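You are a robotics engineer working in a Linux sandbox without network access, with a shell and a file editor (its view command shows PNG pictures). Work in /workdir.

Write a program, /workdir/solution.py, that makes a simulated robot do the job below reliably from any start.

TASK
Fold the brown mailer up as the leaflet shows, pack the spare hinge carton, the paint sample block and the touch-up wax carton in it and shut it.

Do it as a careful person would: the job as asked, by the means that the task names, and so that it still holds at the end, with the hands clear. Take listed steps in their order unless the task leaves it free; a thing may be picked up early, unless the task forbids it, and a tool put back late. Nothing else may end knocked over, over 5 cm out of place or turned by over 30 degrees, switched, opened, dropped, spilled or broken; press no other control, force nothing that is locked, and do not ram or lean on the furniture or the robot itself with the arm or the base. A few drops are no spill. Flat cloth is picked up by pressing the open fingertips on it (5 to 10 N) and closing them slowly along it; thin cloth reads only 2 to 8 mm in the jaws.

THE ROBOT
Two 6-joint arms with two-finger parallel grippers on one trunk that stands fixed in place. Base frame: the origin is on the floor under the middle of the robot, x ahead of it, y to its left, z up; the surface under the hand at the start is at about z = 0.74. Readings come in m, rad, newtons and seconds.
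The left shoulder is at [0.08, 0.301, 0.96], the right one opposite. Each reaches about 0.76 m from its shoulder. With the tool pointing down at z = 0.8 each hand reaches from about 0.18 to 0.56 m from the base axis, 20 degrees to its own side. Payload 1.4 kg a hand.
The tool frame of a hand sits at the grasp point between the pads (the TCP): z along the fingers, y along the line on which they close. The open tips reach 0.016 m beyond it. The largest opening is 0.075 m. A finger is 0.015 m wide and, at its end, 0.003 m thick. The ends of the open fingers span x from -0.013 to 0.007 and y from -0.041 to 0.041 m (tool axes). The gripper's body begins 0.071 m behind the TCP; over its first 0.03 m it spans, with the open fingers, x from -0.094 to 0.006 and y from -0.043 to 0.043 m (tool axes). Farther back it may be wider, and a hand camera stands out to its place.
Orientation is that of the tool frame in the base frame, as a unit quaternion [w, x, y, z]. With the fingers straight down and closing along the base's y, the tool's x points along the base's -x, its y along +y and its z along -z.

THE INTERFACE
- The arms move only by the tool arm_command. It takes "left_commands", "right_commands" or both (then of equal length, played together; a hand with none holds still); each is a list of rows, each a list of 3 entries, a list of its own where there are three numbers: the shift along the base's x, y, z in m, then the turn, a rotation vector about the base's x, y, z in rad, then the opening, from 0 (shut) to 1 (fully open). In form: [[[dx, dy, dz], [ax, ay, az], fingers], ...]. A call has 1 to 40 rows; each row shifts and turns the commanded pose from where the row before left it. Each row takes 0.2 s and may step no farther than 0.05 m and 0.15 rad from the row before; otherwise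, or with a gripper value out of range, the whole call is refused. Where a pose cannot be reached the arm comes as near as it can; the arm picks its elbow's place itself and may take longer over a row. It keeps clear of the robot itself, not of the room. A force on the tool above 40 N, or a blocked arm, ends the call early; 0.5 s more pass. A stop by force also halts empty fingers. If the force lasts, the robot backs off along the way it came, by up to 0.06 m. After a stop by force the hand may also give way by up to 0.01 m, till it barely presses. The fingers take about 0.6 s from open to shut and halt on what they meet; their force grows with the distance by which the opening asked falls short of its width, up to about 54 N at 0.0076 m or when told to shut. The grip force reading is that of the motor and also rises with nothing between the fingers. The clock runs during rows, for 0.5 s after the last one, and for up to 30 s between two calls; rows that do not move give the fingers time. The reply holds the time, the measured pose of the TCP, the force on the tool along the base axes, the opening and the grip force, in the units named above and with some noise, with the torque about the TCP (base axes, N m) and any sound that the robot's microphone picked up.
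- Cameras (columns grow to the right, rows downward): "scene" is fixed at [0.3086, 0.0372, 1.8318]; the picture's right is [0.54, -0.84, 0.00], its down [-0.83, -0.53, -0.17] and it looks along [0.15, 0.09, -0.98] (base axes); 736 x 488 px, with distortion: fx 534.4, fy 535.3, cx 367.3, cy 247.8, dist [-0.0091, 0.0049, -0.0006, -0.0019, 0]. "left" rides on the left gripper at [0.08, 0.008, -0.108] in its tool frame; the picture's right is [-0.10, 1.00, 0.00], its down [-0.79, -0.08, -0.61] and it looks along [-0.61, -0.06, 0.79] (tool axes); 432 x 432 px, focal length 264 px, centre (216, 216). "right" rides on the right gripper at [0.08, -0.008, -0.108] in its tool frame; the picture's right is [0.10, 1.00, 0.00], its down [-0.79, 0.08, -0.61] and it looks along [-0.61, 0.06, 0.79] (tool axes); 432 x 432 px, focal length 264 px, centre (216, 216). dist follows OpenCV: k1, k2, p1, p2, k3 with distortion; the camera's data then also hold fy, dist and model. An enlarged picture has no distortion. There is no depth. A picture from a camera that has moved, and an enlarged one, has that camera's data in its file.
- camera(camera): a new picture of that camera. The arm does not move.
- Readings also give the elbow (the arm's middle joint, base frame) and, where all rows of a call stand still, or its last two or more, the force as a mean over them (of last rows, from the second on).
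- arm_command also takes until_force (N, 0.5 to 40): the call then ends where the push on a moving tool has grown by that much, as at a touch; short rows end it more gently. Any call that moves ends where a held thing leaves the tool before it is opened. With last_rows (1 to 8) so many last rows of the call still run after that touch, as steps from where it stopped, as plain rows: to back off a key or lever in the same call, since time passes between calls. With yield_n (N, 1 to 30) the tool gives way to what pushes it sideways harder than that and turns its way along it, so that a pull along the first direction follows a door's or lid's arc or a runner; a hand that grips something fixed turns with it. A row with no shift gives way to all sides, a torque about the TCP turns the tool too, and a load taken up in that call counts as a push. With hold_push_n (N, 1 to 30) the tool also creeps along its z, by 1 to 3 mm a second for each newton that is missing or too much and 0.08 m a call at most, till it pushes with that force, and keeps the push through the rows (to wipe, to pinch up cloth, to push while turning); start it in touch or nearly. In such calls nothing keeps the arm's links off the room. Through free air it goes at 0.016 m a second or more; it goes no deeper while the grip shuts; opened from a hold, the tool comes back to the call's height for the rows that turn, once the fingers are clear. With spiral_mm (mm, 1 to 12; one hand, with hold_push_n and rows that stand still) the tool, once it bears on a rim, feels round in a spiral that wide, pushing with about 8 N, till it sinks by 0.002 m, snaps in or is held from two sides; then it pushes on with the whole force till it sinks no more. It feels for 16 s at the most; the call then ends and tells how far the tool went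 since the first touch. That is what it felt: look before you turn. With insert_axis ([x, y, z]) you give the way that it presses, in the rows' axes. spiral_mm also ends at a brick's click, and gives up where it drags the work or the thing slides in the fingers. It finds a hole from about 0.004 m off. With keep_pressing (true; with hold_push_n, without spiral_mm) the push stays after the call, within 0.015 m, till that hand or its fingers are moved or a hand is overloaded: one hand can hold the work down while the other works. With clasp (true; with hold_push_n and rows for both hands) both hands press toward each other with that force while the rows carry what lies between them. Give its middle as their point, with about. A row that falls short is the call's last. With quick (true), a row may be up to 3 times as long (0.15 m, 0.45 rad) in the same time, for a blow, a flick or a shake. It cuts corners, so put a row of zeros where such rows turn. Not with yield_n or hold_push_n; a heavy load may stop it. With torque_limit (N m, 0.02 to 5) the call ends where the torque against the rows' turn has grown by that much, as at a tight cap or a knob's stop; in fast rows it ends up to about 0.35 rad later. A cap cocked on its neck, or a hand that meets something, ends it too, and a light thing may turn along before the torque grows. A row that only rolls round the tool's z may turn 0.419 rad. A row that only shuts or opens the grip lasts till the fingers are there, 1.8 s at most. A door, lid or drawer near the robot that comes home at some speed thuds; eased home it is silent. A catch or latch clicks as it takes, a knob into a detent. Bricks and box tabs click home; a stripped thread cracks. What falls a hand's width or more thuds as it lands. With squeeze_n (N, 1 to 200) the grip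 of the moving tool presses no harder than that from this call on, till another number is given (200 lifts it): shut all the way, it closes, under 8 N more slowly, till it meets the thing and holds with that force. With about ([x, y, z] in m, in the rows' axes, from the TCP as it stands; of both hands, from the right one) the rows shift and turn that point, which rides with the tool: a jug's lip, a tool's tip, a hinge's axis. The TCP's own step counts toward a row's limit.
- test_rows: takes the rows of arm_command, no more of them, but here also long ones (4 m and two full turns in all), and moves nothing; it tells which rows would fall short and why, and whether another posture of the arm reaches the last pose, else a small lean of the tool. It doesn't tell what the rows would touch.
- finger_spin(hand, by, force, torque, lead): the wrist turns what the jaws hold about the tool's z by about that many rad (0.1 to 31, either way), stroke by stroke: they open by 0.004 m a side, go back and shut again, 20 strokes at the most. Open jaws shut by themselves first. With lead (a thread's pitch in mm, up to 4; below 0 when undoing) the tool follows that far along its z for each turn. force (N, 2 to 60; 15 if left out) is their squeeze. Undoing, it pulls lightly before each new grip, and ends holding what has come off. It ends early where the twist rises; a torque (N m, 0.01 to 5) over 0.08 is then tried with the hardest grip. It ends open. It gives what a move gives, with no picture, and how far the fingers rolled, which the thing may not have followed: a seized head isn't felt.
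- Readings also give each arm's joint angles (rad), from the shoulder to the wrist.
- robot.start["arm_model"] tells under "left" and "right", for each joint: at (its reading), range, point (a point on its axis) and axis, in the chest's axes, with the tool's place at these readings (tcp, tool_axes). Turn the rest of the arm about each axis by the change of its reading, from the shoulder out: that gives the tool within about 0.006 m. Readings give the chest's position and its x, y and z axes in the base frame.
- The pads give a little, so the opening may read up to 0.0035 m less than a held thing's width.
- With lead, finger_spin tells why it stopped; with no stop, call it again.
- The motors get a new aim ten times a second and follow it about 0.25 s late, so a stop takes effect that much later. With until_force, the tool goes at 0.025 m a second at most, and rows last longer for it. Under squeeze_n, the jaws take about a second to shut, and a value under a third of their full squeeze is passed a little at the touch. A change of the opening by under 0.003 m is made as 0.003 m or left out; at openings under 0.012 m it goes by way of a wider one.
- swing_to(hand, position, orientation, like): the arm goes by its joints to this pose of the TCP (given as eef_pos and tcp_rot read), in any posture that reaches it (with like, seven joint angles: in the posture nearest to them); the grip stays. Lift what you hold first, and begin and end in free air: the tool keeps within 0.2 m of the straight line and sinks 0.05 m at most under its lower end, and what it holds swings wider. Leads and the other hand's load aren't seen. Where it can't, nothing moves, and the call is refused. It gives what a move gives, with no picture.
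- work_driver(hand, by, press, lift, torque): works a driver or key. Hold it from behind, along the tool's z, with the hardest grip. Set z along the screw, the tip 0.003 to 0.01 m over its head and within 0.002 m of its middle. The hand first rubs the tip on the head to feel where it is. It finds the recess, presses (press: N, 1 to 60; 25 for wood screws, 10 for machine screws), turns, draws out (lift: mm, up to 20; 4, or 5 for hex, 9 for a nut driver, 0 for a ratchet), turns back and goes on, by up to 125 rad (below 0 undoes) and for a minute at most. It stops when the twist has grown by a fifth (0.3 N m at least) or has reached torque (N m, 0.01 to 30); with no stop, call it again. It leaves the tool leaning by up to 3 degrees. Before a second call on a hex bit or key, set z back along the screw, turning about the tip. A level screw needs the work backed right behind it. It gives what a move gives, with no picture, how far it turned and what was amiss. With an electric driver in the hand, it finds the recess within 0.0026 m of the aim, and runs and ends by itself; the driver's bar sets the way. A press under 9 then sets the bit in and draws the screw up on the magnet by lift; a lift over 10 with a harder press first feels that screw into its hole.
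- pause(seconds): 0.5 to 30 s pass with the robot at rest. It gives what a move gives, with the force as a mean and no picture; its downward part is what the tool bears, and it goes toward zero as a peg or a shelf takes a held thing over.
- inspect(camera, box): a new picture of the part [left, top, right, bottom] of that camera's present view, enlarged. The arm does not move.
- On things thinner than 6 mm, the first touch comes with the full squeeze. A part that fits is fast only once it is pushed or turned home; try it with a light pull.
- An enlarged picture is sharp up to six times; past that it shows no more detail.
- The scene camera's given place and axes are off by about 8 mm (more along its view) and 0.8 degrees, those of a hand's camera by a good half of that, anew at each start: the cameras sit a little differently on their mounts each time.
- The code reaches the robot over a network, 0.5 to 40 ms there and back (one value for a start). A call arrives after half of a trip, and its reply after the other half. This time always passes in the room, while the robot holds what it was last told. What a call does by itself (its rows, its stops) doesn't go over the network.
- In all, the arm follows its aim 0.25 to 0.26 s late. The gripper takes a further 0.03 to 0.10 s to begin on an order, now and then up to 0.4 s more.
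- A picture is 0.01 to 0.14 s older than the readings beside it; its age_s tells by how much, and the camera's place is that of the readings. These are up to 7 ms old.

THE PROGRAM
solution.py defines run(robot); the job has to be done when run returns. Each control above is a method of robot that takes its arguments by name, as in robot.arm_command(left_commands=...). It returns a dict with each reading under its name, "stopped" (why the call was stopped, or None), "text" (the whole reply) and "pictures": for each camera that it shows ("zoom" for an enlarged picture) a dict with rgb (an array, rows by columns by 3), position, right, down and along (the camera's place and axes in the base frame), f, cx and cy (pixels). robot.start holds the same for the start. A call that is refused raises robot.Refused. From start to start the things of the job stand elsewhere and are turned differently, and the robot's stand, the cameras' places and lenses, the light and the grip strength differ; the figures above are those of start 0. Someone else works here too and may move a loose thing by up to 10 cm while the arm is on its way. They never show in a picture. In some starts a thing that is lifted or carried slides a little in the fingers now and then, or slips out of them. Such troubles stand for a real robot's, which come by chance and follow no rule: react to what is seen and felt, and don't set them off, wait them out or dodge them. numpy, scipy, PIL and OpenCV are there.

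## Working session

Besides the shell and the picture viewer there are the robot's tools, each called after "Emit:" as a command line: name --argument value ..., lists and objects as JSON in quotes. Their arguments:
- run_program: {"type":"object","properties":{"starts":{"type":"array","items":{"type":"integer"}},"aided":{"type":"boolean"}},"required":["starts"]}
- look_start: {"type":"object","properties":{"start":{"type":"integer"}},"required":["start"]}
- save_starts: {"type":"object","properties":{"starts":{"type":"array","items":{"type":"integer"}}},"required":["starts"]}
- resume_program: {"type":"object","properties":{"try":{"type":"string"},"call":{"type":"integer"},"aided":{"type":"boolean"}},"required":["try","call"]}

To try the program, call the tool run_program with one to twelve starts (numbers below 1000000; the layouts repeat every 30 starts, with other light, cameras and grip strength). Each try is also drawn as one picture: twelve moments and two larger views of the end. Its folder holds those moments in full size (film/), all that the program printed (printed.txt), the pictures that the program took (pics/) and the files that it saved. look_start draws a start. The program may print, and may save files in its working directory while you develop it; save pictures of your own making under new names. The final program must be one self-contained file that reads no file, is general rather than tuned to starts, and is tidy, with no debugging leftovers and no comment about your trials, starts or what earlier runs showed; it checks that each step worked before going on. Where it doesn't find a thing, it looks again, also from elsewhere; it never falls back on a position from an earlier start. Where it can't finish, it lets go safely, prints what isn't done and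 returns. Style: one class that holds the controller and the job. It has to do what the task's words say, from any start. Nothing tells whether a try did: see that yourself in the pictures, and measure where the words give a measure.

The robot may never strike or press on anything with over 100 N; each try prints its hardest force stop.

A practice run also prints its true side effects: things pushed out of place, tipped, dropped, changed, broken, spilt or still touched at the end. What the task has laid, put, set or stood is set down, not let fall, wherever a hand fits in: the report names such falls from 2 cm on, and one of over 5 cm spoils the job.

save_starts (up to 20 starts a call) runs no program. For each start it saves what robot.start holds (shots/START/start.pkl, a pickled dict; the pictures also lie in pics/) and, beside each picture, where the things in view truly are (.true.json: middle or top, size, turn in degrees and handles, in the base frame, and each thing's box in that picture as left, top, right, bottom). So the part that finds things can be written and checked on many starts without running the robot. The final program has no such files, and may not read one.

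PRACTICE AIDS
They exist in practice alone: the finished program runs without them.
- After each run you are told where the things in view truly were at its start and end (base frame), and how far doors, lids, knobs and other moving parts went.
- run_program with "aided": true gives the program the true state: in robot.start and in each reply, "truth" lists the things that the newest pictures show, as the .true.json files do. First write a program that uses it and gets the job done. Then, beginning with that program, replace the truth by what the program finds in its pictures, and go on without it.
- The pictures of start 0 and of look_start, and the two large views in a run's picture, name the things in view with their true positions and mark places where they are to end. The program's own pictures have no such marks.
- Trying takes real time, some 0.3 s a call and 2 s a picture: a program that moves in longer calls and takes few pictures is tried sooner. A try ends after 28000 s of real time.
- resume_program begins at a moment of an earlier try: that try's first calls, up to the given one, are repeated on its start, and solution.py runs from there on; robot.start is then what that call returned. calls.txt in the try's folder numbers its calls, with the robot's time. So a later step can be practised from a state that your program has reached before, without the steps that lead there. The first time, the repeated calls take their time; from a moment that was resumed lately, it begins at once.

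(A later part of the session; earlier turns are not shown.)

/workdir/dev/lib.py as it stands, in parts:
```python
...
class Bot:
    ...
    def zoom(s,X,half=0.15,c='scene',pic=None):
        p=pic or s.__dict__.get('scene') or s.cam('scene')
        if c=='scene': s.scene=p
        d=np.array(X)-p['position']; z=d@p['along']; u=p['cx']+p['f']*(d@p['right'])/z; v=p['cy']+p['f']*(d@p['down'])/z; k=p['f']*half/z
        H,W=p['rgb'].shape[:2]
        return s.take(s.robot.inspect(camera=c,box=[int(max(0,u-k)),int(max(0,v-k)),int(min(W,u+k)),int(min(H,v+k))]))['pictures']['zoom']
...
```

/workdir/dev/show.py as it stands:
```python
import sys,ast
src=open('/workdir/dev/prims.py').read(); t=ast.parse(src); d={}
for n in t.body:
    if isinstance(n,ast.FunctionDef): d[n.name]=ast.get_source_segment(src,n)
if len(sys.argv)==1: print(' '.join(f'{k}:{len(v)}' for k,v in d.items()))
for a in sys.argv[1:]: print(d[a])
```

Emit:
resume_program --try "106_start16" --call 380 --aided true

```text
start 16: the program ran to its end; ended at 834 s after 45 calls; force stops 0; side effects: none; picture: runs/111_start16/film.png
truly, at the start (base frame, m): brown mailer middle [0.429, -0.071, 0.741], turned 0.0 degrees; spare hinge carton middle [0.408, 0.501, 0.75], turned -63.0 degrees; brown mailer inside top [0.429, -0.067, 0.743], turned 0.0 degrees; paint sample block middle [0.252, 0.528, 0.748], turned -93.0 degrees; touch-up wax carton middle [0.399, -0.301, 0.749], turned 15.0 degrees; brown mailer left wall top middle [0.257, -0.071, 0.741], turned to 0.0 degrees (shut 90.0, open 0.0); brown mailer left outer wall middle [0.293, -0.071, 0.741], turned to 0.0 degrees (shut 90.0, open 0.0); brown mailer left inner wall middle [0.222, -0.071, 0.741], turned to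 0.0 degrees (shut 90.0, open 0.0); brown mailer left back ear middle [0.301, 0.021, 0.741], turned to 0.0 degrees (shut 90.0, open 0.0); brown mailer left front ear middle [0.302, -0.164, 0.741], turned to -0.0 degrees (shut 90.0, open 0.0); brown mailer back wall middle [0.429, 0.023, 0.741], turned to -0.0 degrees (shut 90.0, open 0.0); brown mailer left lid wing middle [0.312, 0.116, 0.741], turned to 0.0 degrees (shut 90.0, open 0.0); brown mailer front wall middle [0.429, -0.165, 0.741], turned to 0.0 degrees (shut 90.0, open 0.0); brown mailer lid middle [0.429, 0.115, 0.741], turned to -0.0 degrees (shut 90.0, open 0.0); brown mailer right outer wall middle [0.565, -0.071, 0.741], turned to 0.0 degrees (shut 90.0, open 0.0); brown mailer right back ear middle [0.556, 0.022, 0.741], turned to 0.0 degrees (shut 90.0, open 0.0)
truly, at the end (base frame, m): brown mailer middle [0.4, -0.009, 0.741], turned -95.0 degrees; spare hinge carton middle [0.394, -0.063, 0.753], turned -178.0 degrees; paint sample block middle [0.407, 0.049, 0.751], turned 172.0 degrees; brown mailer right wall top middle [0.391, -0.109, 0.806], turned to 93.0 degrees (shut 90.0, open 0.0); brown mailer right lid wing middle [0.392, -0.101, 0.78], turned to 89.1 degrees (shut 90.0, open 0.0); brown mailer lid middle [0.4, -0.009, 0.804], turned to 91.0 degrees (shut 90.0, open 0.0); brown mailer right inner wall middle [0.392, -0.105, 0.774], turned to 86.4 degrees (shut 90.0, open 0.0); brown mailer right outer wall middle [0.391, -0.112, 0.774], turned to 89.6 degrees (shut 90.0, open 0.0); brown mailer front wall middle [0.338, -0.004, 0.774], turned to 89.2 degrees (shut 90.0, open 0.0); brown mailer tuck flap middle [0.341, -0.004, 0.773], turned to 89.0 degrees (shut 90.0, open 0.0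); brown mailer back wall middle [0.46, -0.014, 0.774], turned to 91.2 degrees (shut 90.0, open 0.0); brown mailer left wall top middle [0.408, 0.091, 0.806], turned to 93.4 degrees (shut 90.0, open 0.0); brown mailer left lid wing middle [0.408, 0.083, 0.78], turned to 89.1 degrees (shut 90.0, open 0.0); brown mailer left front ear middle [0.374, 0.093, 0.773], turned to 89.5 degrees (shut 90.0, open 0.0); brown mailer left inner wall middle [0.408, 0.087, 0.774], turned to 86.0 degrees (shut 90.0, open 0.0); brown mailer left outer wall middle [0.408, 0.094, 0.774], turned to 89.6 degrees (shut 90.0, open 0.0)
truly, parts that move: brown mailer left wall top turns from 90 (shut) to 0 (open) degrees: 0 at the start, 0 to 93.4 on the way, 93.4 at the end; brown mailer left outer wall turns from 90 (shut) to 0 (open) degrees: 0 at the start, 0 to 89.6 on the way, 89.6 at the end; brown mailer left inner wall turns from 90 (shut) to 0 (open) degrees: 0 at the start, 0 to 86 on the way, 86 at the end; brown mailer left back ear turns from 90 (shut) to 0 (open) degrees: 0 at the start, 0 to 89.6 on the way, 89.6 at the end; brown mailer left front ear turns from 90 (shut) to 0 (open) degrees: -0 at the start, -0 to 89.6 on the way, 89.5 at the end; brown mailer back wall turns from 90 (shut) to 0 (open) degrees: -0 at the start, -0 to 91.2 on the way, 91.2 at the end; brown mailer left lid wing turns from 90 (shut) to 0 (open) degrees: 0 at the start, 0 to 89.1 on the way, 89.1 at the end; brown mailer front wall turns from 90 (shut) to 0 (open) degrees: 0 at the start, 0 to 90.3 on the way, 89.2 at the end
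resume at 745.9 745.9
   [4 2 7] [ 0.8 -0.7  1.5] 89 -27
   [6 3 7] [ 0.6 -0.7 -0.1] 96 -25
   [8 2 4] [ 0.4 -0.7 -1.7] 110 -24
   [6 3 3] [-0.2 -0.9 -2.9] 124 -21
   [-7 -1 -9] [-0.5 -1.1 -3.7] 135 -22
   [ 0 -3 -6] [-0.  -1.3 -1.8] 142 -8
   [ -8  -3 -10] [-0.1 -1.3 -1.1] 147 8
   [-6 -3 -6] [-0.  -1.4 -0.2] 146 20
   [-3 -3 -2] [ 0.2 -1.4  0.2] 146 25
   [ 1 -2  3] [ 0.4 -1.2  0.1] 145 30
   [ 0 -2  5] [ 0.8 -0.7 -0.6] 146 41
   [-1  0 -2] [ 2.2  0.2 -2.2] 148 54
   [-2 -1 -3] [ 2.   0.1 -2. ] 147 63
   [ 1 -1  2] [ 2.2  0.1 -1.9] 147 67
   [1 0 4] [ 2.5  0.3 -2.3] 147 72
   [1 0 4] [ 2.9  0.6 -3. ] 146 78
   [1 1 3] [ 2.9  0.8 -3.7] 146 78
BW=91 FW=90 LIW=86 LLW=89 LWT=93 L=78 RIW=86 RLW=89 ROW=90 RWT=93 TF=146 @406,-5,741/-96
on[776.6] l: e[ 0  3 -6] F[0 0 2] FW=90 LIW=86 LLW=89 LOW=90 LWT=93 L=78 RIW=86 RLW=89 ROW=90 RWT=93 TF=146 @406,-5,741/-96
off[779.2] r: e[1 7 2] F[-1  1 -2] BW=91 FW=90 LFE=90 LIW=86 LLW=89 LOW=90 LWT=93 L=75 RIW=86 RLW=89 RWT=93 TF=101 @401,-11,741/-95
press[780.3] l: e[-1  4 -7] F[-2  1  0] BW=91 FW=90 LFE=90 LIW=86 LLW=89 LOW=90 LWT=93 L=75 RIW=86 RLW=89 RWT=93 TF=101 @401,-11,741/-95
press[781.7] l: e[ -5   7 -16] F[1 0 4] BW=91 FW=89 LFE=90 LIW=86 LLW=89 LOW=90 LWT=93 L=86 RIW=86 RLW=89 RWT=93 TF=93 @400,-9,741/-95
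press[783.0] l: e[ -1   8 -15] F[1 1 7] BW=91 FW=89 LFE=90 LIW=86 LLW=89 LOW=90 LWT=93 L=91 RIW=86 RLW=89 RWT=93 TF=89 @400,-9,741/-95
press[784.2] l: e[  1   8 -13] F[ 3  2 15] BW=91 FW=89 LFE=90 LIW=86 LLW=89 LOW=90 LWT=93 L=91 RIW=86 RLW=89 RWT=93 TF=89 @400,-9,741/-95
press[785.4] l: e[ -1   9 -15] F[ 3  3 20] BW=91 FW=89 LFE=90 LIW=86 LLW=89 LOW=90 LWT=93 L=91 RIW=86 RLW=89 RWT=93 TF=89 @400,-9,741/-95
off[801.0] l: e[ 3  1 -6] F[ 1  0 -2] FW=89 LFE=90 LIW=86 LLW=89 LOW=90 LWT=93 L=91 RIW=86 RLW=89 ROW=90 RWT=93 TF=89 @400,-9,741/-95
BW=91 FW=89 LFE=90 LIW=86 LLW=89 LOW=90 LWT=93 L=91 RIW=86 RLW=89 ROW=90 RWT=93 TF=89 @400,-9,741/-95
```

```bash
cd /workdir
python3 dev/show.py slant press rise edge_lift sweep unfold under carry hold_in leave_in ear side_under prebend back_up; for f in g4 g5 j5 k1 k5; do echo "#$f"; cat dev/$f.py; done
```

```text
def slant(h,d,a,psi=None):
    x=natural(h,d); psi=np.clip(a-55,0,20) if psi is None else psi
    return rv(np.cross(d,x)*D(psi))@lean(d,a,x)
def press(b,h,p,R,f,up=0.03,side=np.zeros(3)):
    b.play(**{h:[W(p+up*Z,R,0)]},v=0.04,w=0.14)
    b.play(**{h:[W(p),W(F=-f*Z+side,n=3)]},v=0.015,log='hold')
def rise(b,h,dz=0.04,d=np.zeros(3)):
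    p=b.goal[h].p
    b.play(**{h:[W(n=3),W(p+dz*Z),W(p+dz*Z+d)]},v=0.03)
def edge_lift(b,h,H,d,L,N,top,tau,la=12,ti=-15,ya=-12,v=0.003):
    x=natural(h,d); c=-x
    R=rv(np.cross(c,-d)*D(ya))@rv(np.cross(c,-Z)*D(ti))@lean(d,la,x)
    o=R@np.array([-0.006 if ti>0 else 0.004,0.0375*np.sign(R[:,1]@d),0])
    Q=lambda p,F=(0,0,0),n=None: W(p-o,R,1,F=F,n=n)
    b.play(**{h:[Q(H+(L+0.018)*d+0.04*Z)]},v=0.04,w=0.14)
    b.play(**{h:[Q(H+(L+0.016)*d),W(F=-3*Z,n=3)]},v=0.012,hold=3)
    z0=(b.tip(h)-b.goal[h].p)[2]; H=H+z0*Z
    b.play(**{h:[Q(H+L*d,-2.5*Z-3*d,4),W(F=-N*d-2.5*Z,n=4),W(F=-N*d-2.5*Z,n=2),Q(H+L*d+0.002*Z,-N*d,2)]},v=0.005,log='in z0=%.1f'%(z0*1000))
    for a0,a1 in((0,top/3),(top/3,2*top/3),(2*top/3,top)):
        ws=[]
        for al in np.linspace(a0,a1,4)[1:]:
            r,t=polar(d,al); ws.append(Q(H+0.004*Z+L*r,-N*r+tau/L*min(1,al/18)*t))
        b.play(**{h:ws},v=v,hold=1,log='a%d'%a1)
    p=b.goal[h].p
    b.play(**{h:[W(n=4),W(p+0.02*d),W(p+(0.035+L*(1-np.cos(D(top))))*d+0.01*Z)]},v=0.02,hold=1,log='off')
def sweep(b,h,H,d,path,tau,N=0,v=0.012,log='sweep',hold=2):
    b.play(**{h:arc(h,H,d,path,tau,N)},v=v,hold=hold,log=log)
def unfold(h,H,d,r,l0,l1):
    ws=[]
    for k in np.linspace(0,1,7):
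        a=138-k*62; e,t=polar(d,a)
        ws.append(W(H+r*e-0.004*t,slant(h,d,l0+k*(l1-l0)),0,F=0.3/r*max(0,(a-85)/55)*t,n=3))
    return ws+[W(H+r*Z+0.06*d,n=4)]
def under(b,h,H,d,L,la=55,deep=0.013):
    R=slant(h,d,la)
    b.play(**{h:[W(H+(L+0.02)*d+0.04*Z,R,0)]},v=0.04,w=0.14)
    b.play(**{h:[W(H+(L+0.02)*d+0.003*Z),W(F=-2*Z,n=2),W(H+(L-deep)*d+0.003*Z,F=-2*Z-1.5*d)]},v=0.01,hold=1,log='under')
def carry(b,h,to,yaw,sx,u0=0.045,la=10):
    U,V,P=boxframe(b); c=P(0,0,0); a=(yaw-b.T['brown mailer']['yaw']+180)%360-180
    s=-1 if h=='left' else 1
    R=lean(-V,6,sx*U); p=P(s*u0,-0.066,0.042)
    swing(b,h,p+0.07*Z,R,0.5)
    b.play(**{h:[W(p),W(g=0,n=6)]},v=0.015,squeeze_n=15,log='pinch')
    to=np.array([*to,0.74])
    b.play(**{h:[W(c+k*(to-c)+rv(Z*D(a*k))@(p-c),rv(Z*D(a*k))@R) for k in np.linspace(0,1,7)[1:]]},v=0.015,w=0.08,hold=2,log='carried')
    p=b.goal[h].p
    b.play(**{h:[W(g=0.5,n=4),W(p+0.07*Z)]},v=0.02,log='free')
def hold_in(b,h,u=-0.03,v=-0.012,f=15):
    U,V,P=boxframe(b); s=1 if h=='left' else -1
    R=att(-s*U,9,20); p=P(s*u,v,0.003)
    swing(b,h,p-0.036*V+0.1*Z,R,0)
    Fi=track(b,h,[W(p+0.025*Z-0.009*V),W(p+0.006*Z-0.002*V,n=3)],v=0.02,S=[U,V])
    b.play(**{h:[W(p,F=Fi-3*Z,n=2),W(F=Fi-f*Z,n=3)]},v=0.02,log='hold')
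def leave_in(b,h):
    U,V,P=boxframe(b); p=b.goal[h].p
    b.play(**{h:[W(n=3),W(p+0.025*Z-0.009*V),W(p-0.036*V+0.1*Z)]},v=0.02)
def ear(b,h,sv,z=0.022,rad=0.036,dwell=3):
    U,V,P=boxframe(b); s=-1 if h=='left' else 1; d=s*U; n=-sv*V
    name='LR'[s>0]+'FB'[sv>0]+'E'; I=np.interp; T0=0.07/rad
    show=[h+(' back' if sv>0 else ' front')+' ear',('back' if sv>0 else 'front')+' wall'] if sv>0 else None
    def Q(a,T,gap=0):
        c,k=np.cos(D(a)),np.sin(D(a)); r=c*d+k*n; t=c*n-k*d
        H=P(s*0.100,sv*I(a,[90,170],[0.0635,0.066]),z)
        R=att(d,I(a,[0,75,110,170],[45,40,38,10]),I(a,[0,45,90,120],[0,15,38,52]))@rv(Z*s*D(I(a,[0,60,110,140],[20,38,38,20]))) if sv>0 else att(d,I(a,[0,75,110,150],[35,40,40,36]),I(a,[0,45,110,160],[28,25,2,-10]))@rv(Z*s*D(I(a,[0,45,90,150],[72,65,42,58])))
        return W(H+I(a,[100,150],[rad,0.042])*r-(0.0015+gap)*t-corner(R,t),R,0,F=T*t)
    w=Q(-12,0,0.02); expect(b,name)
    b.play(**{h:[W(w.p+0.06*d+0.08*Z,w.R,0),W(w.p+0.05*d+0.01*Z),w]},v=0.03,w=0.14)
    Fi=track(b,h,[Q(a,T0*min(1,(a+12)/25)) for a in list(range(-12,143,14))+([146] if sv>0 else [156,170,175])],fmax=4,gain=0.5)
    if sv>0: b.take(b.robot.pause(seconds=10)); b.cam(h); print(b.angles())
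    b.play(**{h:[Q(145,1.8),Q(130,1.2),Q(110,0.6),Q(90,0),Q(80,0,0.008)]},v=0.008,hold=1,log='earback')
    p=b.goal[h].p
    b.play(**{h:[W(p+0.04*d+0.01*Z),W(p+0.06*d+0.08*Z-0.03*V)]},v=0.03); expect(b,'',**{name:90})
def side_under(b,h,v0=-0.02):
    U,V,P=boxframe(b); s=-1 if h=='left' else 1; d=s*U; o=other(h)
    R=lean(-V,6,-d); p=P(-s*0.04,-0.071,0.042)
    swing(b,o,p+0.07*Z,R,0.6)
    b.play(**{o:[W(p),W(g=0,n=6)]},v=0.015,squeeze_n=15,log='pinch')
    b.play(**{o:[W(P(-s*0.04,-0.0615,0.042)),W(P(-s*0.04,-0.058,0.075))]},v=0.01,hold=2,log='up')
    under(b,h,P(s*0.1032,v0,0),d,0.1345,deep=0.02)
    b.play(**{o:[W(P(-s*0.04,-0.0615,0.046)),W(P(-s*0.04,-0.0615,0.042),lean(V,6,-d),F=-4*Z,n=4)]},v=0.015,hold=1,log='down')
    b.play(**{o:[W(g=0.5,n=4),W(p+0.07*Z)]},v=0.015,log='open')
    hold_in(b,o,f=18)
def prebend(b,h,v0=-0.015):
    U,V,P=boxframe(b); s=-1 if h=='left' else 1; d=s*U
    H=P(s*0.1032,v0,0.0015)
    def Q(a,T,off=0.004):
        r,t=polar(d,a); return W(H+0.112*r-off*t,att(d,55,a/9),0,F=T*t)
    b.play(**{h:[Q(a,2*min(1,a/18)) for a in range(6,91,12)]},v=0.012,hold=2,log='wall90')
    b.play(**{h:[Q(70,1),Q(50,0),Q(40,0,0.012)]},v=0.012,hold=2,log='back')
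def back_up(b,h):
    U,V,P=boxframe(b); s=-1 if h=='left' else 1; d=s*U
    R=att(d,50,0)@rv(Z*s*D(38)); o=corner(R,-V)
    Q=lambda v,F=0,u=0.082,z=0.032: W(P(s*u,v,z)-o,R,0,F=-F*V)
    b.play(**{h:[Q(0.0,u=0.2,z=0.07),Q(0.10,u=0.19,z=0.04),Q(0.10)]},v=0.03,w=0.14)
    track(b,h,[Q(0.08),Q(0.07,1),Q(0.063,2),Q(0.059,2.5),Q(0.057,2.5)],fmax=4.5,gain=0.5); print('wallup',b.angles())
    b.play(**{h:[Q(0.063,0.5),Q(0.077)]},v=0.003)
    b.play(**{h:[Q(0.10),Q(0.10,u=0.19,z=0.04),Q(0.0,u=0.2,z=0.07)]},v=0.03,log='walloff')
#g4
def main(robot):
    b=Rob(robot); b.restore(37); U,V,P=boxframe(b); L,F='left','right'
    HB=P(0,0.0615,0.0015)
    sweep(b,L,HB,V,[(2,0.228,55),(22,0.225,76),(22,0.13,78)],0.15)
    sweep(b,L,HB,V,[(22,0.13,78),(46,0.13,72)],0.33)
    p=b.goal[L].p
    b.play(left=[W(P(0,0.22,0.055),slant(L,V,76)),W(P(0,0.33,0.05)),W(P(0,0.33,0.15),slant(L,V,15)),W(P(0,0.13,0.14))],v=0.03,log='off')
    rise(b,F,0.05,-0.16*V)
    press(b,L,P(0,0.10,0.003),slant(L,V,15),5,up=0.05)
    u0=-0.035
    under(b,F,P(u0,-0.0615,0),-V,0.0645)
    rise(b,L,0.04)
    press(b,L,P(u0,0.005,0.003),slant(L,V,28),22)
    U,V,P=boxframe(b)
    H=P(u0,-0.0615,0.0015)
    sweep(b,F,H,-V,[(5,0.052,55),(45,0.052,55)],0.33,2,v=0.008)
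    sweep(b,F,H,-V,[(45,0.052,55),(90,0.05,55)],0.33,0,v=0.008)
    sweep(b,F,H,-V,[(90,0.05,55),(120,0.05,60)],0.33,0,v=0.008)
    sweep(b,F,H,-V,[(120,0.05,60),(143,0.05,65)],0.45,0,v=0.008)
    b.cam('right')
    rise(b,L,0.04); 
    b.play(left=[W(P(0,0.13,0.14)),W(P(0,0.33,0.15)),W(P(0,0.33,0.05),slant(L,V,76))],v=0.03,log='round')
    U,V,P=boxframe(b); HB=P(u0,0.0615,0.0015)
    sweep(b,L,HB,V,[(10,0.26,76),(22,0.13,78)],0.1)
    sweep(b,L,HB,V,[(22,0.13,78),(90,0.13,60)],0.33)
    sweep(b,L,HB,V,[(90,0.13,60),(120,0.13,50)],0.33)
    sweep(b,L,HB,V,[(120,0.13,50),(148,0.13,40)],0.35)
    b.zoom(P(0,0.0,0),0.3)
#g5
def main(robot):
    b=Rob(robot); b.restore(42); U,V,P=boxframe(b); L,F='left','right'; u0=-0.035
    HB=P(u0,0.0615,0.0015); HF=P(u0,-0.0615,0.0015)
    sweep(b,L,HB,V,[(38,0.12,78),(65,0.11,72),(75,0.048,68)],0.3)
    sweep(b,L,HB,V,[(75,0.048,68),(115,0.05,55)],0.33)
    sweep(b,L,HB,V,[(115,0.05,55),(143,0.052,45)],0.4,v=0.008)
    b.play(left=W(F=-10*Z-4*V,n=3),hold=2,log='down')
    b.take(robot.pause(seconds=10)); print(b.angles())
    b.cam('left')
    b.play(left=unfold(L,HB,V,0.05,45,60),right=unfold(F,HF,-V,0.05,65,60),hold=2,log='away')
    b.cam('scene'); print(b.angles())
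    b.zoom(P(0,0.0,0),0.3); b.cam('left')
#j5
def main(robot):
    b=Rob(robot); b.restore(43); U,V,P=boxframe(b); L,F='left','right'; R=F; u0=-0.035
    HB=P(u0,0.0615,0.0015); HF=P(u0,-0.0615,0.0015)
    b.play(left=[W(F=-20*Z-6*V,n=3),W(F=-24*Z-7*V)],right=[W(F=-16*Z+5*V,n=3),W(R=slant(F,-V,30),F=-16*Z+5*V)],w=0.06,hold=15,log='lidback')
    b.play(left=W(F=-26*Z-8*V),right=W(R=slant(F,-V,55),F=-26*Z+8*V),w=0.06,hold=5,log='down')
    b.take(robot.pause(seconds=10)); print(b.angles())
    b.play(left=unfold(L,HB,V,0.05,45,60),right=unfold(F,HF,-V,0.05,55,60),hold=2,log='away')
    away(b,R); away(b,L,0.36)
    shift_item(b,R,'touch-up wax carton',(0.32,-0.45)); away(b,R)
    carry(b,R,(0.41,-0.02),-55,-1); fake(b,(0.41,-0.02),-55)
    p=b.goal[R].p; b.play(right=W(p+[-0.02,-0.07,0.02]))
    carry(b,R,(0.405,0),-88,1); fake(b,(0.405,0),-90)
    away(b,R,0.28); b.cam('scene')
    hold_in(b,L); ear(b,R,1); ear(b,R,-1); b.cam(R); print(b.angles())
    leave_in(b,L); away(b,L)
    hold_in(b,R); ear(b,L,1); ear(b,L,-1); b.cam(L); print(b.angles())
    back_up(b,L); home(b,L); leave_in(b,R); away(b,R)
    side_under(b,R)
    roll5(b,R,a0=6,fresh=True)
#k1
def main(robot):
    b=Rob(robot); b.restore(82); U,V,P=boxframe(b); L,R='left','right'; d=U; h=R; s=1
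    prebend(b,R); p=b.goal[R].p; b.play(right=[W(p+0.04*d+0.02*Z),W(p+0.05*d+0.09*Z)],v=0.03)
    U,V,P=boxframe(b)
    Rr=att(d,50,0)@rv(Z*s*D(38)); o=corner(Rr,-V)
    Q=lambda v,F=0,u=0.082,z=0.036: W(P(s*u,v,z)-o,Rr,0,F=-F*V)
    b.play(**{h:[Q(0.0,u=0.26,z=0.13),Q(0.10,u=0.22,z=0.11),Q(0.105,u=0.12,z=0.05),Q(0.10)]},v=0.03,w=0.14)
    track(b,h,[Q(0.08),Q(0.07,1),Q(0.063,2),Q(0.059,2.5),Q(0.057,2.5)],fmax=4.5,gain=0.5); print('wallup',b.angles())
    b.play(**{h:[Q(0.063,0.5),Q(0.077)]},v=0.003)
    b.play(**{h:[Q(0.10),Q(0.105,u=0.12,z=0.05),Q(0.10,u=0.22,z=0.11),Q(0.0,u=0.26,z=0.13)]},v=0.03,log='walloff')
    roll5(b,R,a0=39)
#k5
def main(robot):
    b=Rob(robot); b.restore(93); U,V,P=boxframe(b); L,R='left','right'; b.mem['at']={}
    drop(b,L); flank(b,L)
    home(b,L); away(b,L); b.cam('scene'); b.zoom(P(0,0,0.03),0.25); print(b.angles())
```

```bash
cd /workdir; python3 dev/show.py support roll5 roll6 lock drop flank pack spread; for f in j4 k4 k6; do echo "#$f"; cat dev/$f.py; done; ls runs | awk -F_ '{print $2}' | sort | uniq -c
```

```text
def support(R,t): return max((R@[x,y,0])@t for x in(-0.007,0.006) for y in(-0.003,0.003))
def roll5(b,h,a0=39,v0=-0.005,back=20,w=0.05,fresh=False):
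    U,V,P=boxframe(b); s=-1 if h=='left' else 1; d=s*U
    H=P(s*0.1032,v0,0.0015); T=P(s*0.1015,v0,0.067)
    def Q(H,a,rad,la,bk,T,N=0):
        r,t=polar(d,a); R=att(d,la,bk); y=R[:,1]*np.sign(R[:,1]@d)
        return W(H+rad*r-0.004*t+y*w/2,R,w/0.075,F=T*t-N*r)
    def G(uo,z,w,la,F=(0,0,0)):
        R=att(d,la,back); y=R[:,1]*np.sign(R[:,1]@d)
        return W(P(s*uo,v0,z)-y*w/2,R,w/0.075,F=F)
    if fresh:
        def Q0(a,la,bk,T,w):
            r,t=polar(d,a); R=att(d,la,bk); y=R[:,1]*np.sign(R[:,1]@d)
            return W(H+0.112*r-0.004*t+y*w/2,R,w/0.075,F=T*t)
        b.play(**{h:[Q0(a,55-a/6,a/6,2*min(1,a/18),w*np.clip((a-15)/45,0,1)) for a in range(6,61,6)]},v=0.012,hold=1); ang(b,'wall60',h); a0=60
        b.play(**{h:[Q(H,a,0.112,45,10,2,N=1.0*(a-a0)/30) for a in np.linspace(a0,90,4)]},v=0.012,hold=1)
    else:
        q=Q(H,a0-4,0.112,45,10,0)
        swing(b,h,q.p+0.05*d+0.08*Z,q.R,q.g)
        b.play(**{h:[W(q.p+0.05*d,q.R,q.g),q]},v=0.02)
        b.play(**{h:[Q(H,a,0.112,45,10,2*(a-a0)/45,N=1.0*(a-a0)/45) for a in np.linspace(a0,90,7)]},v=0.012,hold=2)
    ang(b,'wall90',h)
    b.play(**{h:[Q(T,a,0.044,45-(a-90)/5,10+(a-90)*(back-10)/70,2+(a-90)/30) for a in range(100,161,10)]},v=0.008,hold=2); ang(b,'over',h)
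    b.play(**{h:[G(0.105,0.055,0.048,28,-4*d-2*Z),G(0.105,0.055,0.042,15,-3*d-4*Z),G(0.105,0.05,0.04,5,-3*d-5*Z)]},v=0.005,w=0.06,hold=2); ang(b,'down',h)
    snd(b.play(**{h:[G(0.105,0.035,0.037,0,-2*d-6*Z)]},v=0.003,hold=2)); ang(b,'down2',h)
def roll6(b,h,v0=-0.005,back=20):
    U,V,P=boxframe(b); s=-1 if h=='left' else 1; d=s*U; I=np.interp
    T=P(s*0.1015,v0,0.067)
    def Q(H,a,rad,la,bk,T,w):
        r,t=polar(d,a); R=att(d,la,bk); y=R[:,1]*np.sign(R[:,1]@d)
        return W(H+rad*r-0.004*t+y*w/2,R,w/0.075,F=T*t)
    def G(uo,z,w,la,F=(0,0,0)):
        R=att(d,la,back); y=R[:,1]*np.sign(R[:,1]@d)
        return W(P(s*uo,v0,z)-y*w/2,R,w/0.075,F=F)
    b.play(**{h:[Q(T,a,0.044,45-(a-90)/5,10+(a-90)*(back-10)/70,2+(a-90)/30,I(a,[90,140],[0.05,0.07])) for a in range(100,161,10)]},v=0.008,hold=2); ang(b,'over',h)
    b.play(**{h:[G(0.12,0.045,0.066,26,-3*d-3*Z),G(0.112,0.045,0.054,15,-3*d-4*Z),G(0.105,0.045,0.042,5,-2*d-5*Z)]},v=0.005,w=0.06,hold=2); ang(b,'down',h)
    snd(b.play(**{h:[G(0.105,0.035,0.037,0,-2*d-6*Z)]},v=0.003,hold=2)); ang(b,'down2',h)
def lock(b,h):
    U,V,P=boxframe(b); s=-1 if h=='left' else 1; d=s*U
    def G(z,w,la,F=(0,0,0),back=20,v0=-0.005,n=None,g=None):
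        R=att(d,la,back); y=R[:,1]*np.sign(R[:,1]@d)
        return W(P(s*(0.105+(0.066-z)*np.tan(D(-la))),v0,z)-y*w/2,R,w/0.075 if g is None else g,F=F,n=n)
    leave_in(b,other(h)); away(b,other(h))
    b.play(**{h:[G(0.025,0.038,-8,-3*Z,n=5),G(0.018,0.036,-14,-2*Z,n=5)]},hold=1,squeeze_n=200); ang(b,'lean',h)
    b.play(**{h:[G(0.018,0.028,-12,n=3),G(0.018,0.02,-8,n=3),G(0.018,0.014,-4,n=3),G(0.018,0.01,0,n=4,g=0)]},hold=3); ang(b,'hard',h)
    b.play(**{h:[W(g=0,F=-8*Z,n=4)]},hold=10,squeeze_n=5); ang(b,'soft',h)
    b.play(**{h:[W(n=3),W(g=0.5,n=4),W(P(s*0.1,-0.03,0.1))]},v=0.02,squeeze_n=200); ang(b,'free',h)
    U,V,P=boxframe(b)
    Rr=att(d,55,22); o=0.018*Rr[:,2]+0.008*Z
    b.play(**{h:W(P(s*0.097,-0.012,0.09)+o,Rr,0)})
    track(b,h,[W(P(s*0.097,-0.012,0.08)+o,Rr),W(P(s*0.097,-0.012,0.074)+o,Rr)],S=[U,V])
    b.mem['at']={h:-0.018}
    for f in(8,20):
        snd(b.play(**{h:[W(P(s*0.097,-0.012,0.068)+o,F=-f*Z,n=4)]},hold=2)); ang(b,'tip%d'%f,h)
    b.play(**{h:[W(n=4),W(P(s*0.097,-0.012,0.1)+o)]},v=0.015); ang(b,'off',h); b.mem['at']={}
def drop(b,h):
    U,V,P=boxframe(b); s=-1 if h=='left' else 1; d=s*U
    snd(b.play(**{h:[W(g=0,F=-8*Z,n=4)]},hold=2,squeeze_n=5)); ang(b,'soft',h)
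    snd(b.play(**{h:[W(g=0,F=-14*Z,n=4)]},hold=2,squeeze_n=5)); ang(b,'soft',h)
    snd(b.play(**{h:[W(g=0,F=-22*Z,n=4)]},hold=2,squeeze_n=5)); ang(b,'soft',h)
    b.play(**{h:[W(g=0.4,F=-8*Z,n=3),W(n=3),W(P(s*0.1,-0.03,0.1))]},v=0.02,squeeze_n=200); ang(b,'free',h)
def flank(b,h):
    U,V,P=boxframe(b); s=-1 if h=='left' else 1; d=s*U
    Rr=att(d,55,22); o=0.018*Rr[:,2]+0.008*Z
    b.play(**{h:W(P(s*0.097,-0.012,0.09)+o,Rr,0)})
    track(b,h,[W(P(s*0.097,-0.012,0.08)+o,Rr),W(P(s*0.097,-0.012,0.074)+o,Rr)],S=[U,V])
    b.mem['at']={h:-0.018}
    for f in(8,20):
        snd(b.play(**{h:[W(P(s*0.097,-0.012,0.068)+o,F=-f*Z,n=4)]},hold=2)); ang(b,'tip%d'%f,h)
    b.play(**{h:[W(n=4),W(P(s*0.097,-0.012,0.1)+o)]},v=0.015); ang(b,'off',h); b.mem['at']={}
def pack(b,h,name,u,back=23,off=0.02):
    t=b.T[name]; a=D(t['yaw']); x=np.array([np.cos(a),np.sin(a),0]); base=np.array([0.08,0.3 if h=='left' else -0.3,0])
    c=np.array(t['centre'][:2]+[0.746]); w=t['size'][1]
    if x@(base-c)<0: x=-x
    back=18; R=lean(x,back,x); c=c+off*x
    swing(b,h,c+0.10*Z,R,1)
    track(b,h,[W(c+0.03*Z)],v=0.02)
    b.play(**{h:[W(c),W(g=0,n=6)]},v=0.01,squeeze_n=8,hold=3,log='grip')
    b.play(**{h:[W(c+0.10*Z)]},v=0.02,log='up')
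    U,V,P=boxframe(b); R=lean(-V,back,-V); p=P(u,-off,0.009)
    swing(b,h,P(-0.22 if h=='left' else 0.22,-0.05,0.11),R); b.play(**{h:W(p+0.09*Z-0.02*V)},v=0.03)
    Fi=track(b,h,[W(p+0.07*Z),W(p+0.015*Z)],v=0.02); b.cam(h)
    b.play(**{h:[W(p,F=Fi-Z),W(g=(w+0.008)/0.075,F=Fi-Z,n=4)]},v=0.008,hold=1,log='put')
    b.play(**{h:[W(p+0.03*Z),W(p+0.10*Z-0.02*V)]},v=0.02); b.cam(h); b.play(**{h:W(P(-0.22 if h=='left' else 0.22,-0.05,0.11))},v=0.04); print(b.T[name]['centre'],b.T[name]['yaw'])
def spread(b,h):
    U,V,P=boxframe(b); R=lean(-V,23,-V); p=P(0,-0.003,0.009)
    b.play(**{h:W(p+0.09*Z-0.02*V,R,0)},v=0.04)
    Fi=track(b,h,[W(p+0.03*Z)],v=0.02)
    b.play(**{h:[W(p,F=Fi)]+[W(g=g,F=Fi,n=1) for g in np.linspace(0.1,0.66,8)]+[W(g=0.5,F=Fi,n=2),W(p+0.10*Z-0.01*V)]},v=0.015,log='spread'); b.cam(h)
#j4
def main(robot):
    b=Rob(robot); b.restore(78); U,V,P=boxframe(b); L,R='left','right'
    ear(b,R,1); ear(b,R,-1); b.cam(R); print(b.angles())
    leave_in(b,L); away(b,L)
    hold_in(b,R); ear(b,L,1); ear(b,L,-1); b.cam(L); print(b.angles())
    back_up(b,L); home(b,L); leave_in(b,R); away(b,R)
    side_under(b,R)
    roll5(b,R,a0=6,fresh=True)
#k4
def main(robot):
    b=Rob(robot); b.restore(88); U,V,P=boxframe(b); L,R='left','right'; d=U; h=R; s=1
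    expect(b,"ROW RWT RIW RFE RBE")
    b.play(right=[W(P(0.1,-0.03,0.1))],v=0.02)
    Rr=att(d,55,22); o=0.018*Rr[:,2]+0.008*Z
    b.play(right=W(P(0.097,-0.012,0.09)+o,Rr,0))
    track(b,R,[W(P(0.097,-0.012,0.08)+o,Rr),W(P(0.097,-0.012,0.074)+o,Rr)],S=[U,V]); b.cam(R)
    b.mem['at']={R:-0.018}
    for f in(5,12,20,28):
        snd(b.play(right=[W(P(0.097,-0.012,0.068)+o,F=-f*Z,n=4)],hold=2)); ang(b,'tip%d'%f)
    b.cam(R)
    b.play(right=[W(n=4),W(P(0.097,-0.012,0.09)+o)],v=0.015); ang(b,'Roff')
#k6
def main(robot):
    b=Rob(robot); b.restore(94); U,V,P=boxframe(b); L,R='left','right'; b.mem['at']={}; expect(b,''); b.mem['ang']={}
    print(b.T['spare hinge carton'])
    pack(b,L,'spare hinge carton',0.042)
    pack(b,L,'paint sample block',-0.041)
    spread(b,L); away(b,L)
    pack(b,R,'touch-up wax carton',0); away(b,R)
    b.cam('scene'); b.zoom(P(0,0,0.03),0.25); print(b.angles())
     25 start0
      1 start1
     81 start16
      3 start25
```

```bash
cd /workdir; ls runs/*/pics/*.png | grep -v "/000_" | wc -l; python3 - <<'E'
import glob
from PIL import Image,ImageDraw
fs=[]
for r in (37,40,42,43,47,78,81,82,89,94,95,106):
    g=sorted(f for f in glob.glob('/workdir/runs/%03d_*/pics/*.png'%r) if ('left' in f or 'right' in f) and '/000_' not in f)
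    if g: fs.append(g[len(g)//2])
fs+=['/workdir/shots/3/pics/000_right.png','/workdir/shots/7/pics/000_right.png','/workdir/shots/12/pics/000_right.png','/workdir/shots/21/pics/000_right.png']
fs=fs[-12:]
W=Image.new('RGB',(432*4,432*3))
for i,f in enumerate(fs):
    im=Image.open(f).convert('RGB'); ImageDraw.Draw(im).text((3,3),f[9:],fill=(255,255,0)); W.paste(im,(i%4*432,i//4*432))
W.save('/tmp/a.png')
E
```

```text
383
```

View /tmp/a.png

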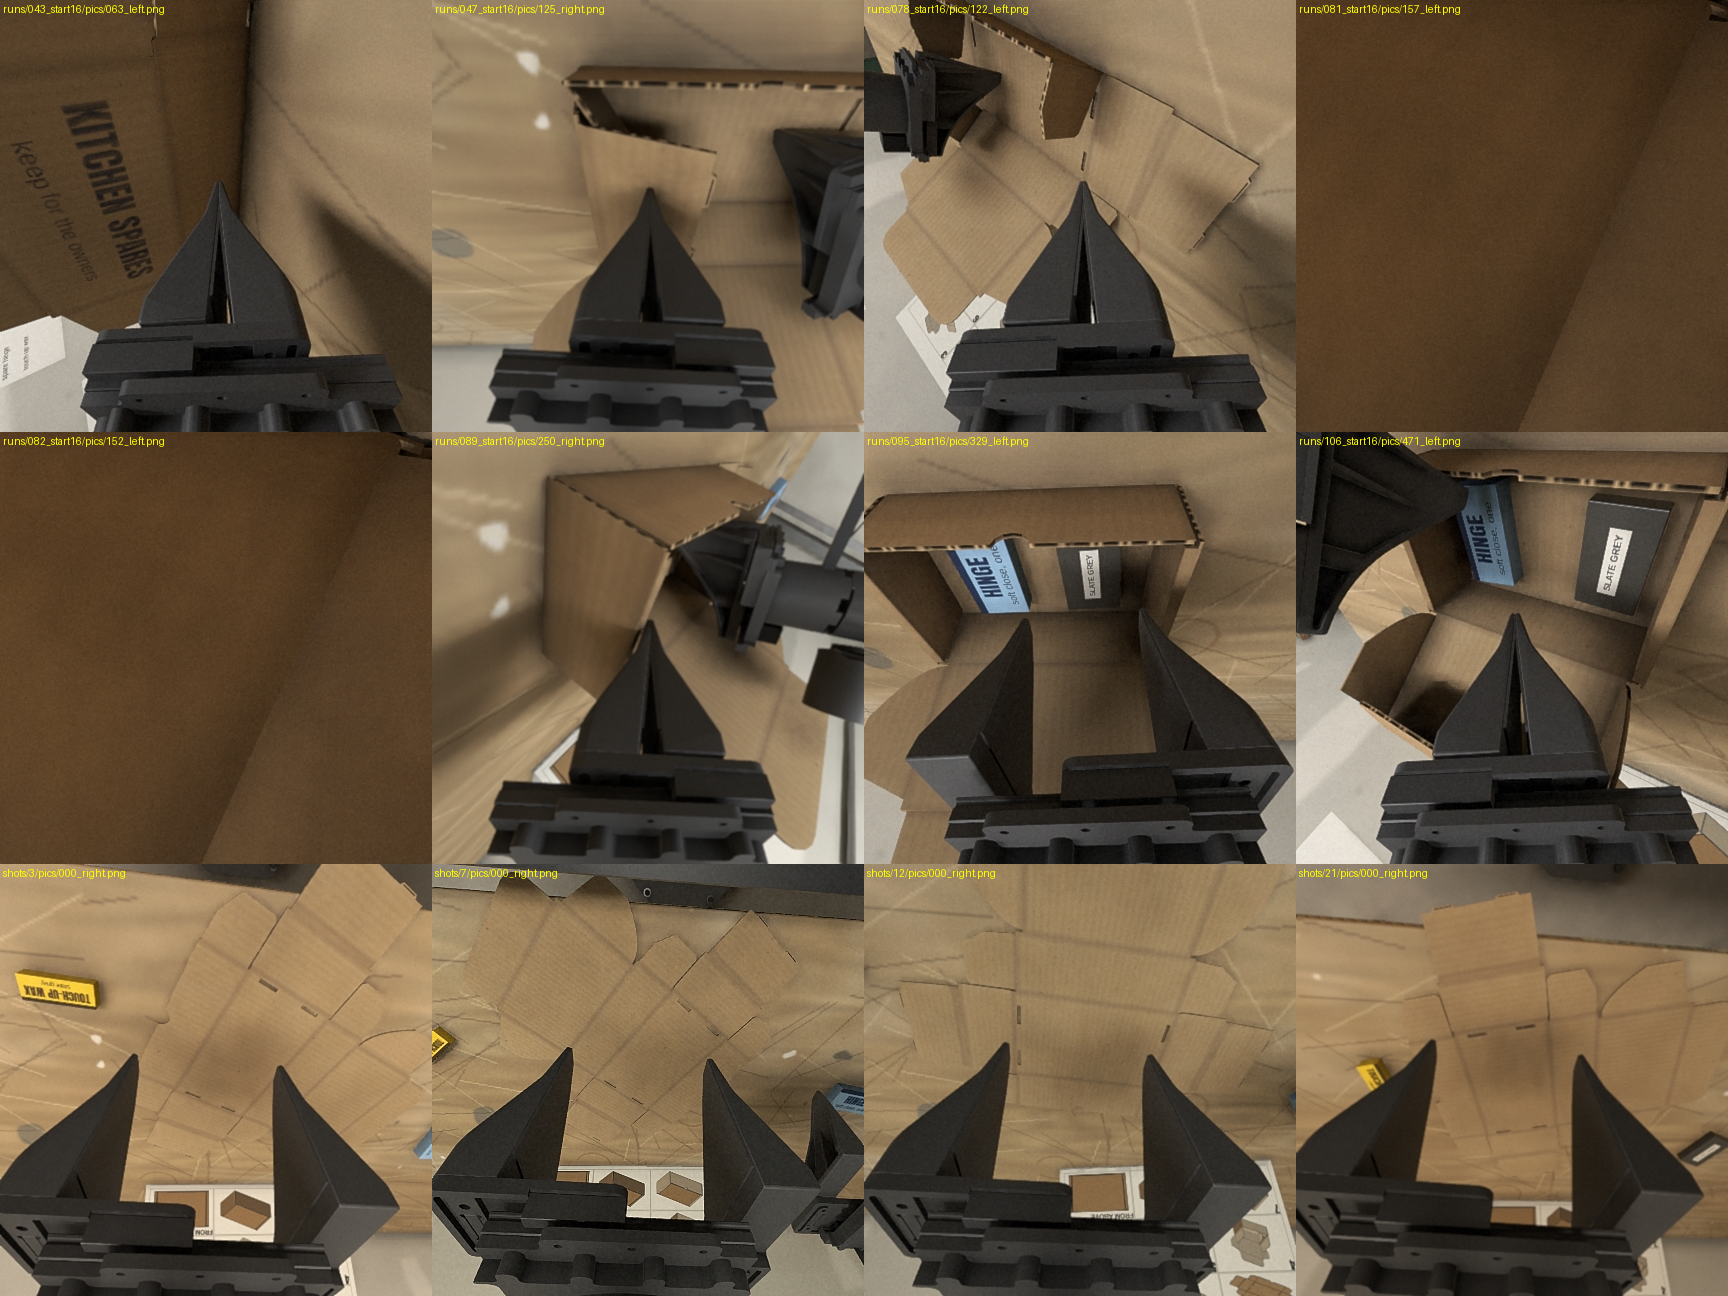

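```bash
cd /workdir; python3 - <<'E'
import glob,numpy as np,cv2
from PIL import Image
fs=['shots/3/pics/000_right.png','shots/7/pics/000_right.png','shots/12/pics/000_right.png','runs/078_start16/pics/122_left.png']
z=sorted(glob.glob('runs/094*/pics/*zoom.png'))+sorted(glob.glob('runs/043*/pics/*zoom.png')); print(z)
rows=[]
for f in fs+z[:1]:
    a=np.asarray(Image.open(f).convert('RGB')).astype(np.float32); 
    if a.shape[1]>432: a=a[28:460,152:584]
    s=cv2.GaussianBlur(a,(0,0),1.2); l=np.log(s+4)
    c1=l[...,0]-l[...,1]; c2=l[...,1]-l[...,2]
    m=(c1>0.1)&(c2>0.1)
    k=c1-0.55*c2
    n=lambda x,w:np.clip(128+(x-np.median(x[m]))/w*128,0,255).astype(np.uint8)
    rows.append(np.vstack([a.astype(np.uint8),np.dstack([n(k,0.05)]*3),np.dstack([n(c2,0.15)]*3)]))
    print(np.median(c1[m]),np.median(c2[m]))
Image.fromarray(np.hstack(rows)).resize((1800,1080)).save('/tmp/a.png')
E
```

```text
['runs/094_start16/pics/301_zoom.png', 'runs/043_start16/pics/062_zoom.png']
0.19802499 0.33161187
0.18201566 0.3309703
0.17185307 0.32197404
0.16383314 0.26858687
0.17936373 0.27073336
```

View /tmp/a.png

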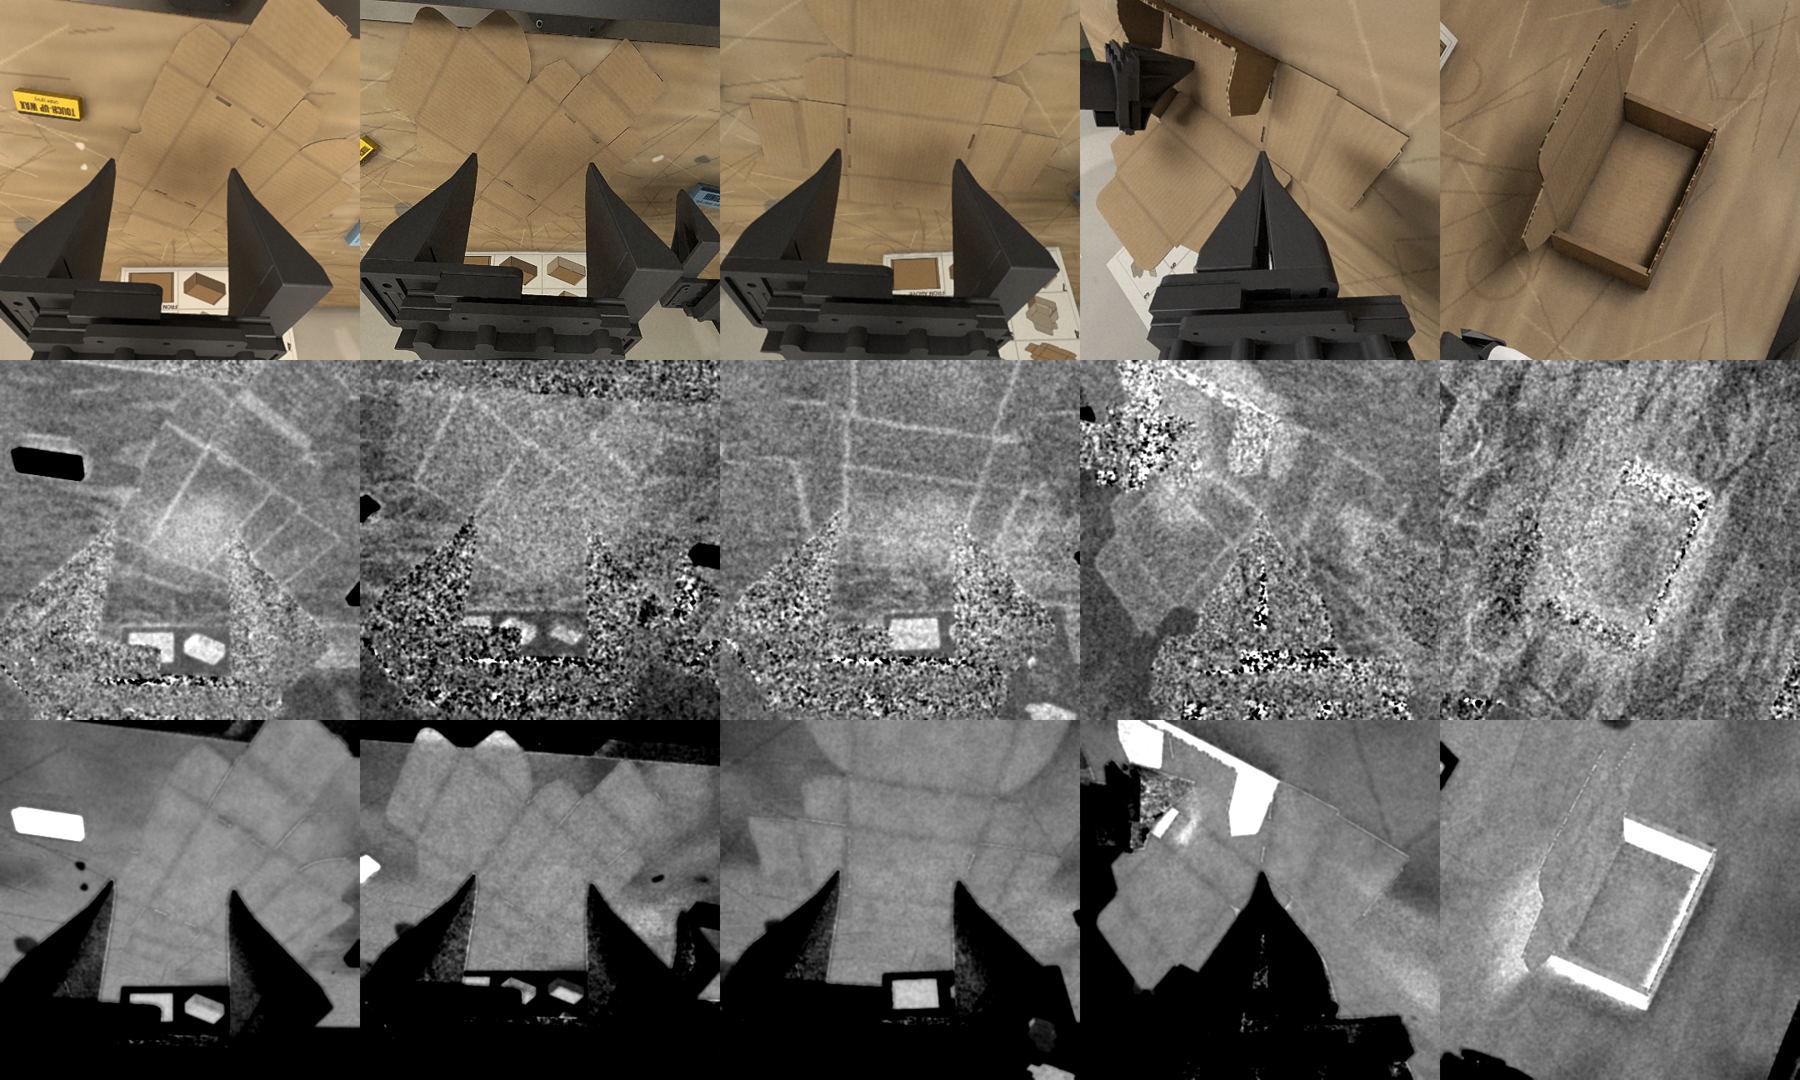

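```bash
cd /workdir; python3 - <<'E'
import numpy as np
from PIL import Image
a=Image.open('runs/094_start16/pics/301_zoom.png').convert('RGB'); print(a.size)
a=a.crop((220,40,560,400)).resize((850,900),Image.LANCZOS)
b=Image.open('runs/078_start16/pics/122_left.png').convert('RGB').crop((70,0,410,360)).resize((850,900),Image.LANCZOS)
W=Image.new('RGB',(1700,900)); W.paste(a,(0,0)); W.paste(b,(850,0)); W.point(lambda v:min(255,int(v*1.3))).save('/tmp/a.png')
E
cat runs/094_start16/pics/301_zoom.json; cat shots/3/pics/000_right.json; python3 -c "
import json; t=json.load(open('/workdir/shots/3/pics/000_scene.true.json')); print(t.keys()); [print(x) for x in t['things'] if 'wall' not in x['name'] and 'ear' not in x['name']]; print([x for x in t['things'] if 'front wall' in x['name']])"
```

```text
(736, 486)
{"position": [0.2332, 0.3907, 1.8187], "right": [-0.9082, -0.4186, 0.0], "down": [-0.3928, 0.8522, -0.3456], "along": [0.1447, -0.3139, -0.9384], "f": 1099.7, "cx": 370.7, "cy": 284.3, "age_s": 0.061}{"position": [0.2368, -0.1067, 1.0601], "right": [-0.1079, 0.9941, 0.0147], "down": [0.7891, 0.0766, 0.6095], "along": [0.6048, 0.0773, -0.7926], "f": 263.7, "cx": 216.0, "cy": 216.0, "age_s": 0.014}dict_keys(['time_s', 'things'])
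{'name': 'brown mailer', 'centre': [0.428, -0.028, 0.741], 'size': [0.206, 0.123, 0.003], 'yaw': -24.0, 'tilt': 0, 'foot_top_z': [0.74, 0.743], 'box': [353, 252, 427, 353]}
{'name': 'spare hinge carton', 'centre': [0.576, 0.367, 0.75], 'size': [0.085, 0.048, 0.02], 'yaw': 3.0, 'tilt': 0, 'foot_top_z': [0.74, 0.76], 'box': [206, 229, 230, 268]}
{'name': 'brown mailer inside', 'top': [0.429, -0.024, 0.743], 'size': [0.162, 0.096], 'yaw': -24.0}
{'name': 'paint sample block', 'centre': [0.341, 0.324, 0.748], 'size': [0.08, 0.05, 0.016], 'yaw': -26.0, 'tilt': 0, 'foot_top_z': [0.74, 0.756], 'box': [216, 326, 254, 370]}
{'name': 'touch-up wax carton', 'centre': [0.352, -0.255, 0.749], 'size': [0.08, 0.03, 0.018], 'yaw': -93.0, 'tilt': 0, 'foot_top_z': [0.74, 0.758], 'box': [483, 318, 522, 334]}
[{'name': 'brown mailer front wall', 'centre': [0.39, -0.114, 0.741], 'moves': 'turns', 'axis': [-0.91, 0.41, 0.0], 'pivot': [0.403, -0.084, 0.741], 'now': 0.0, 'shut_open': [90.0, 0.0], 'box': [408, 297, 455, 362]}]
```

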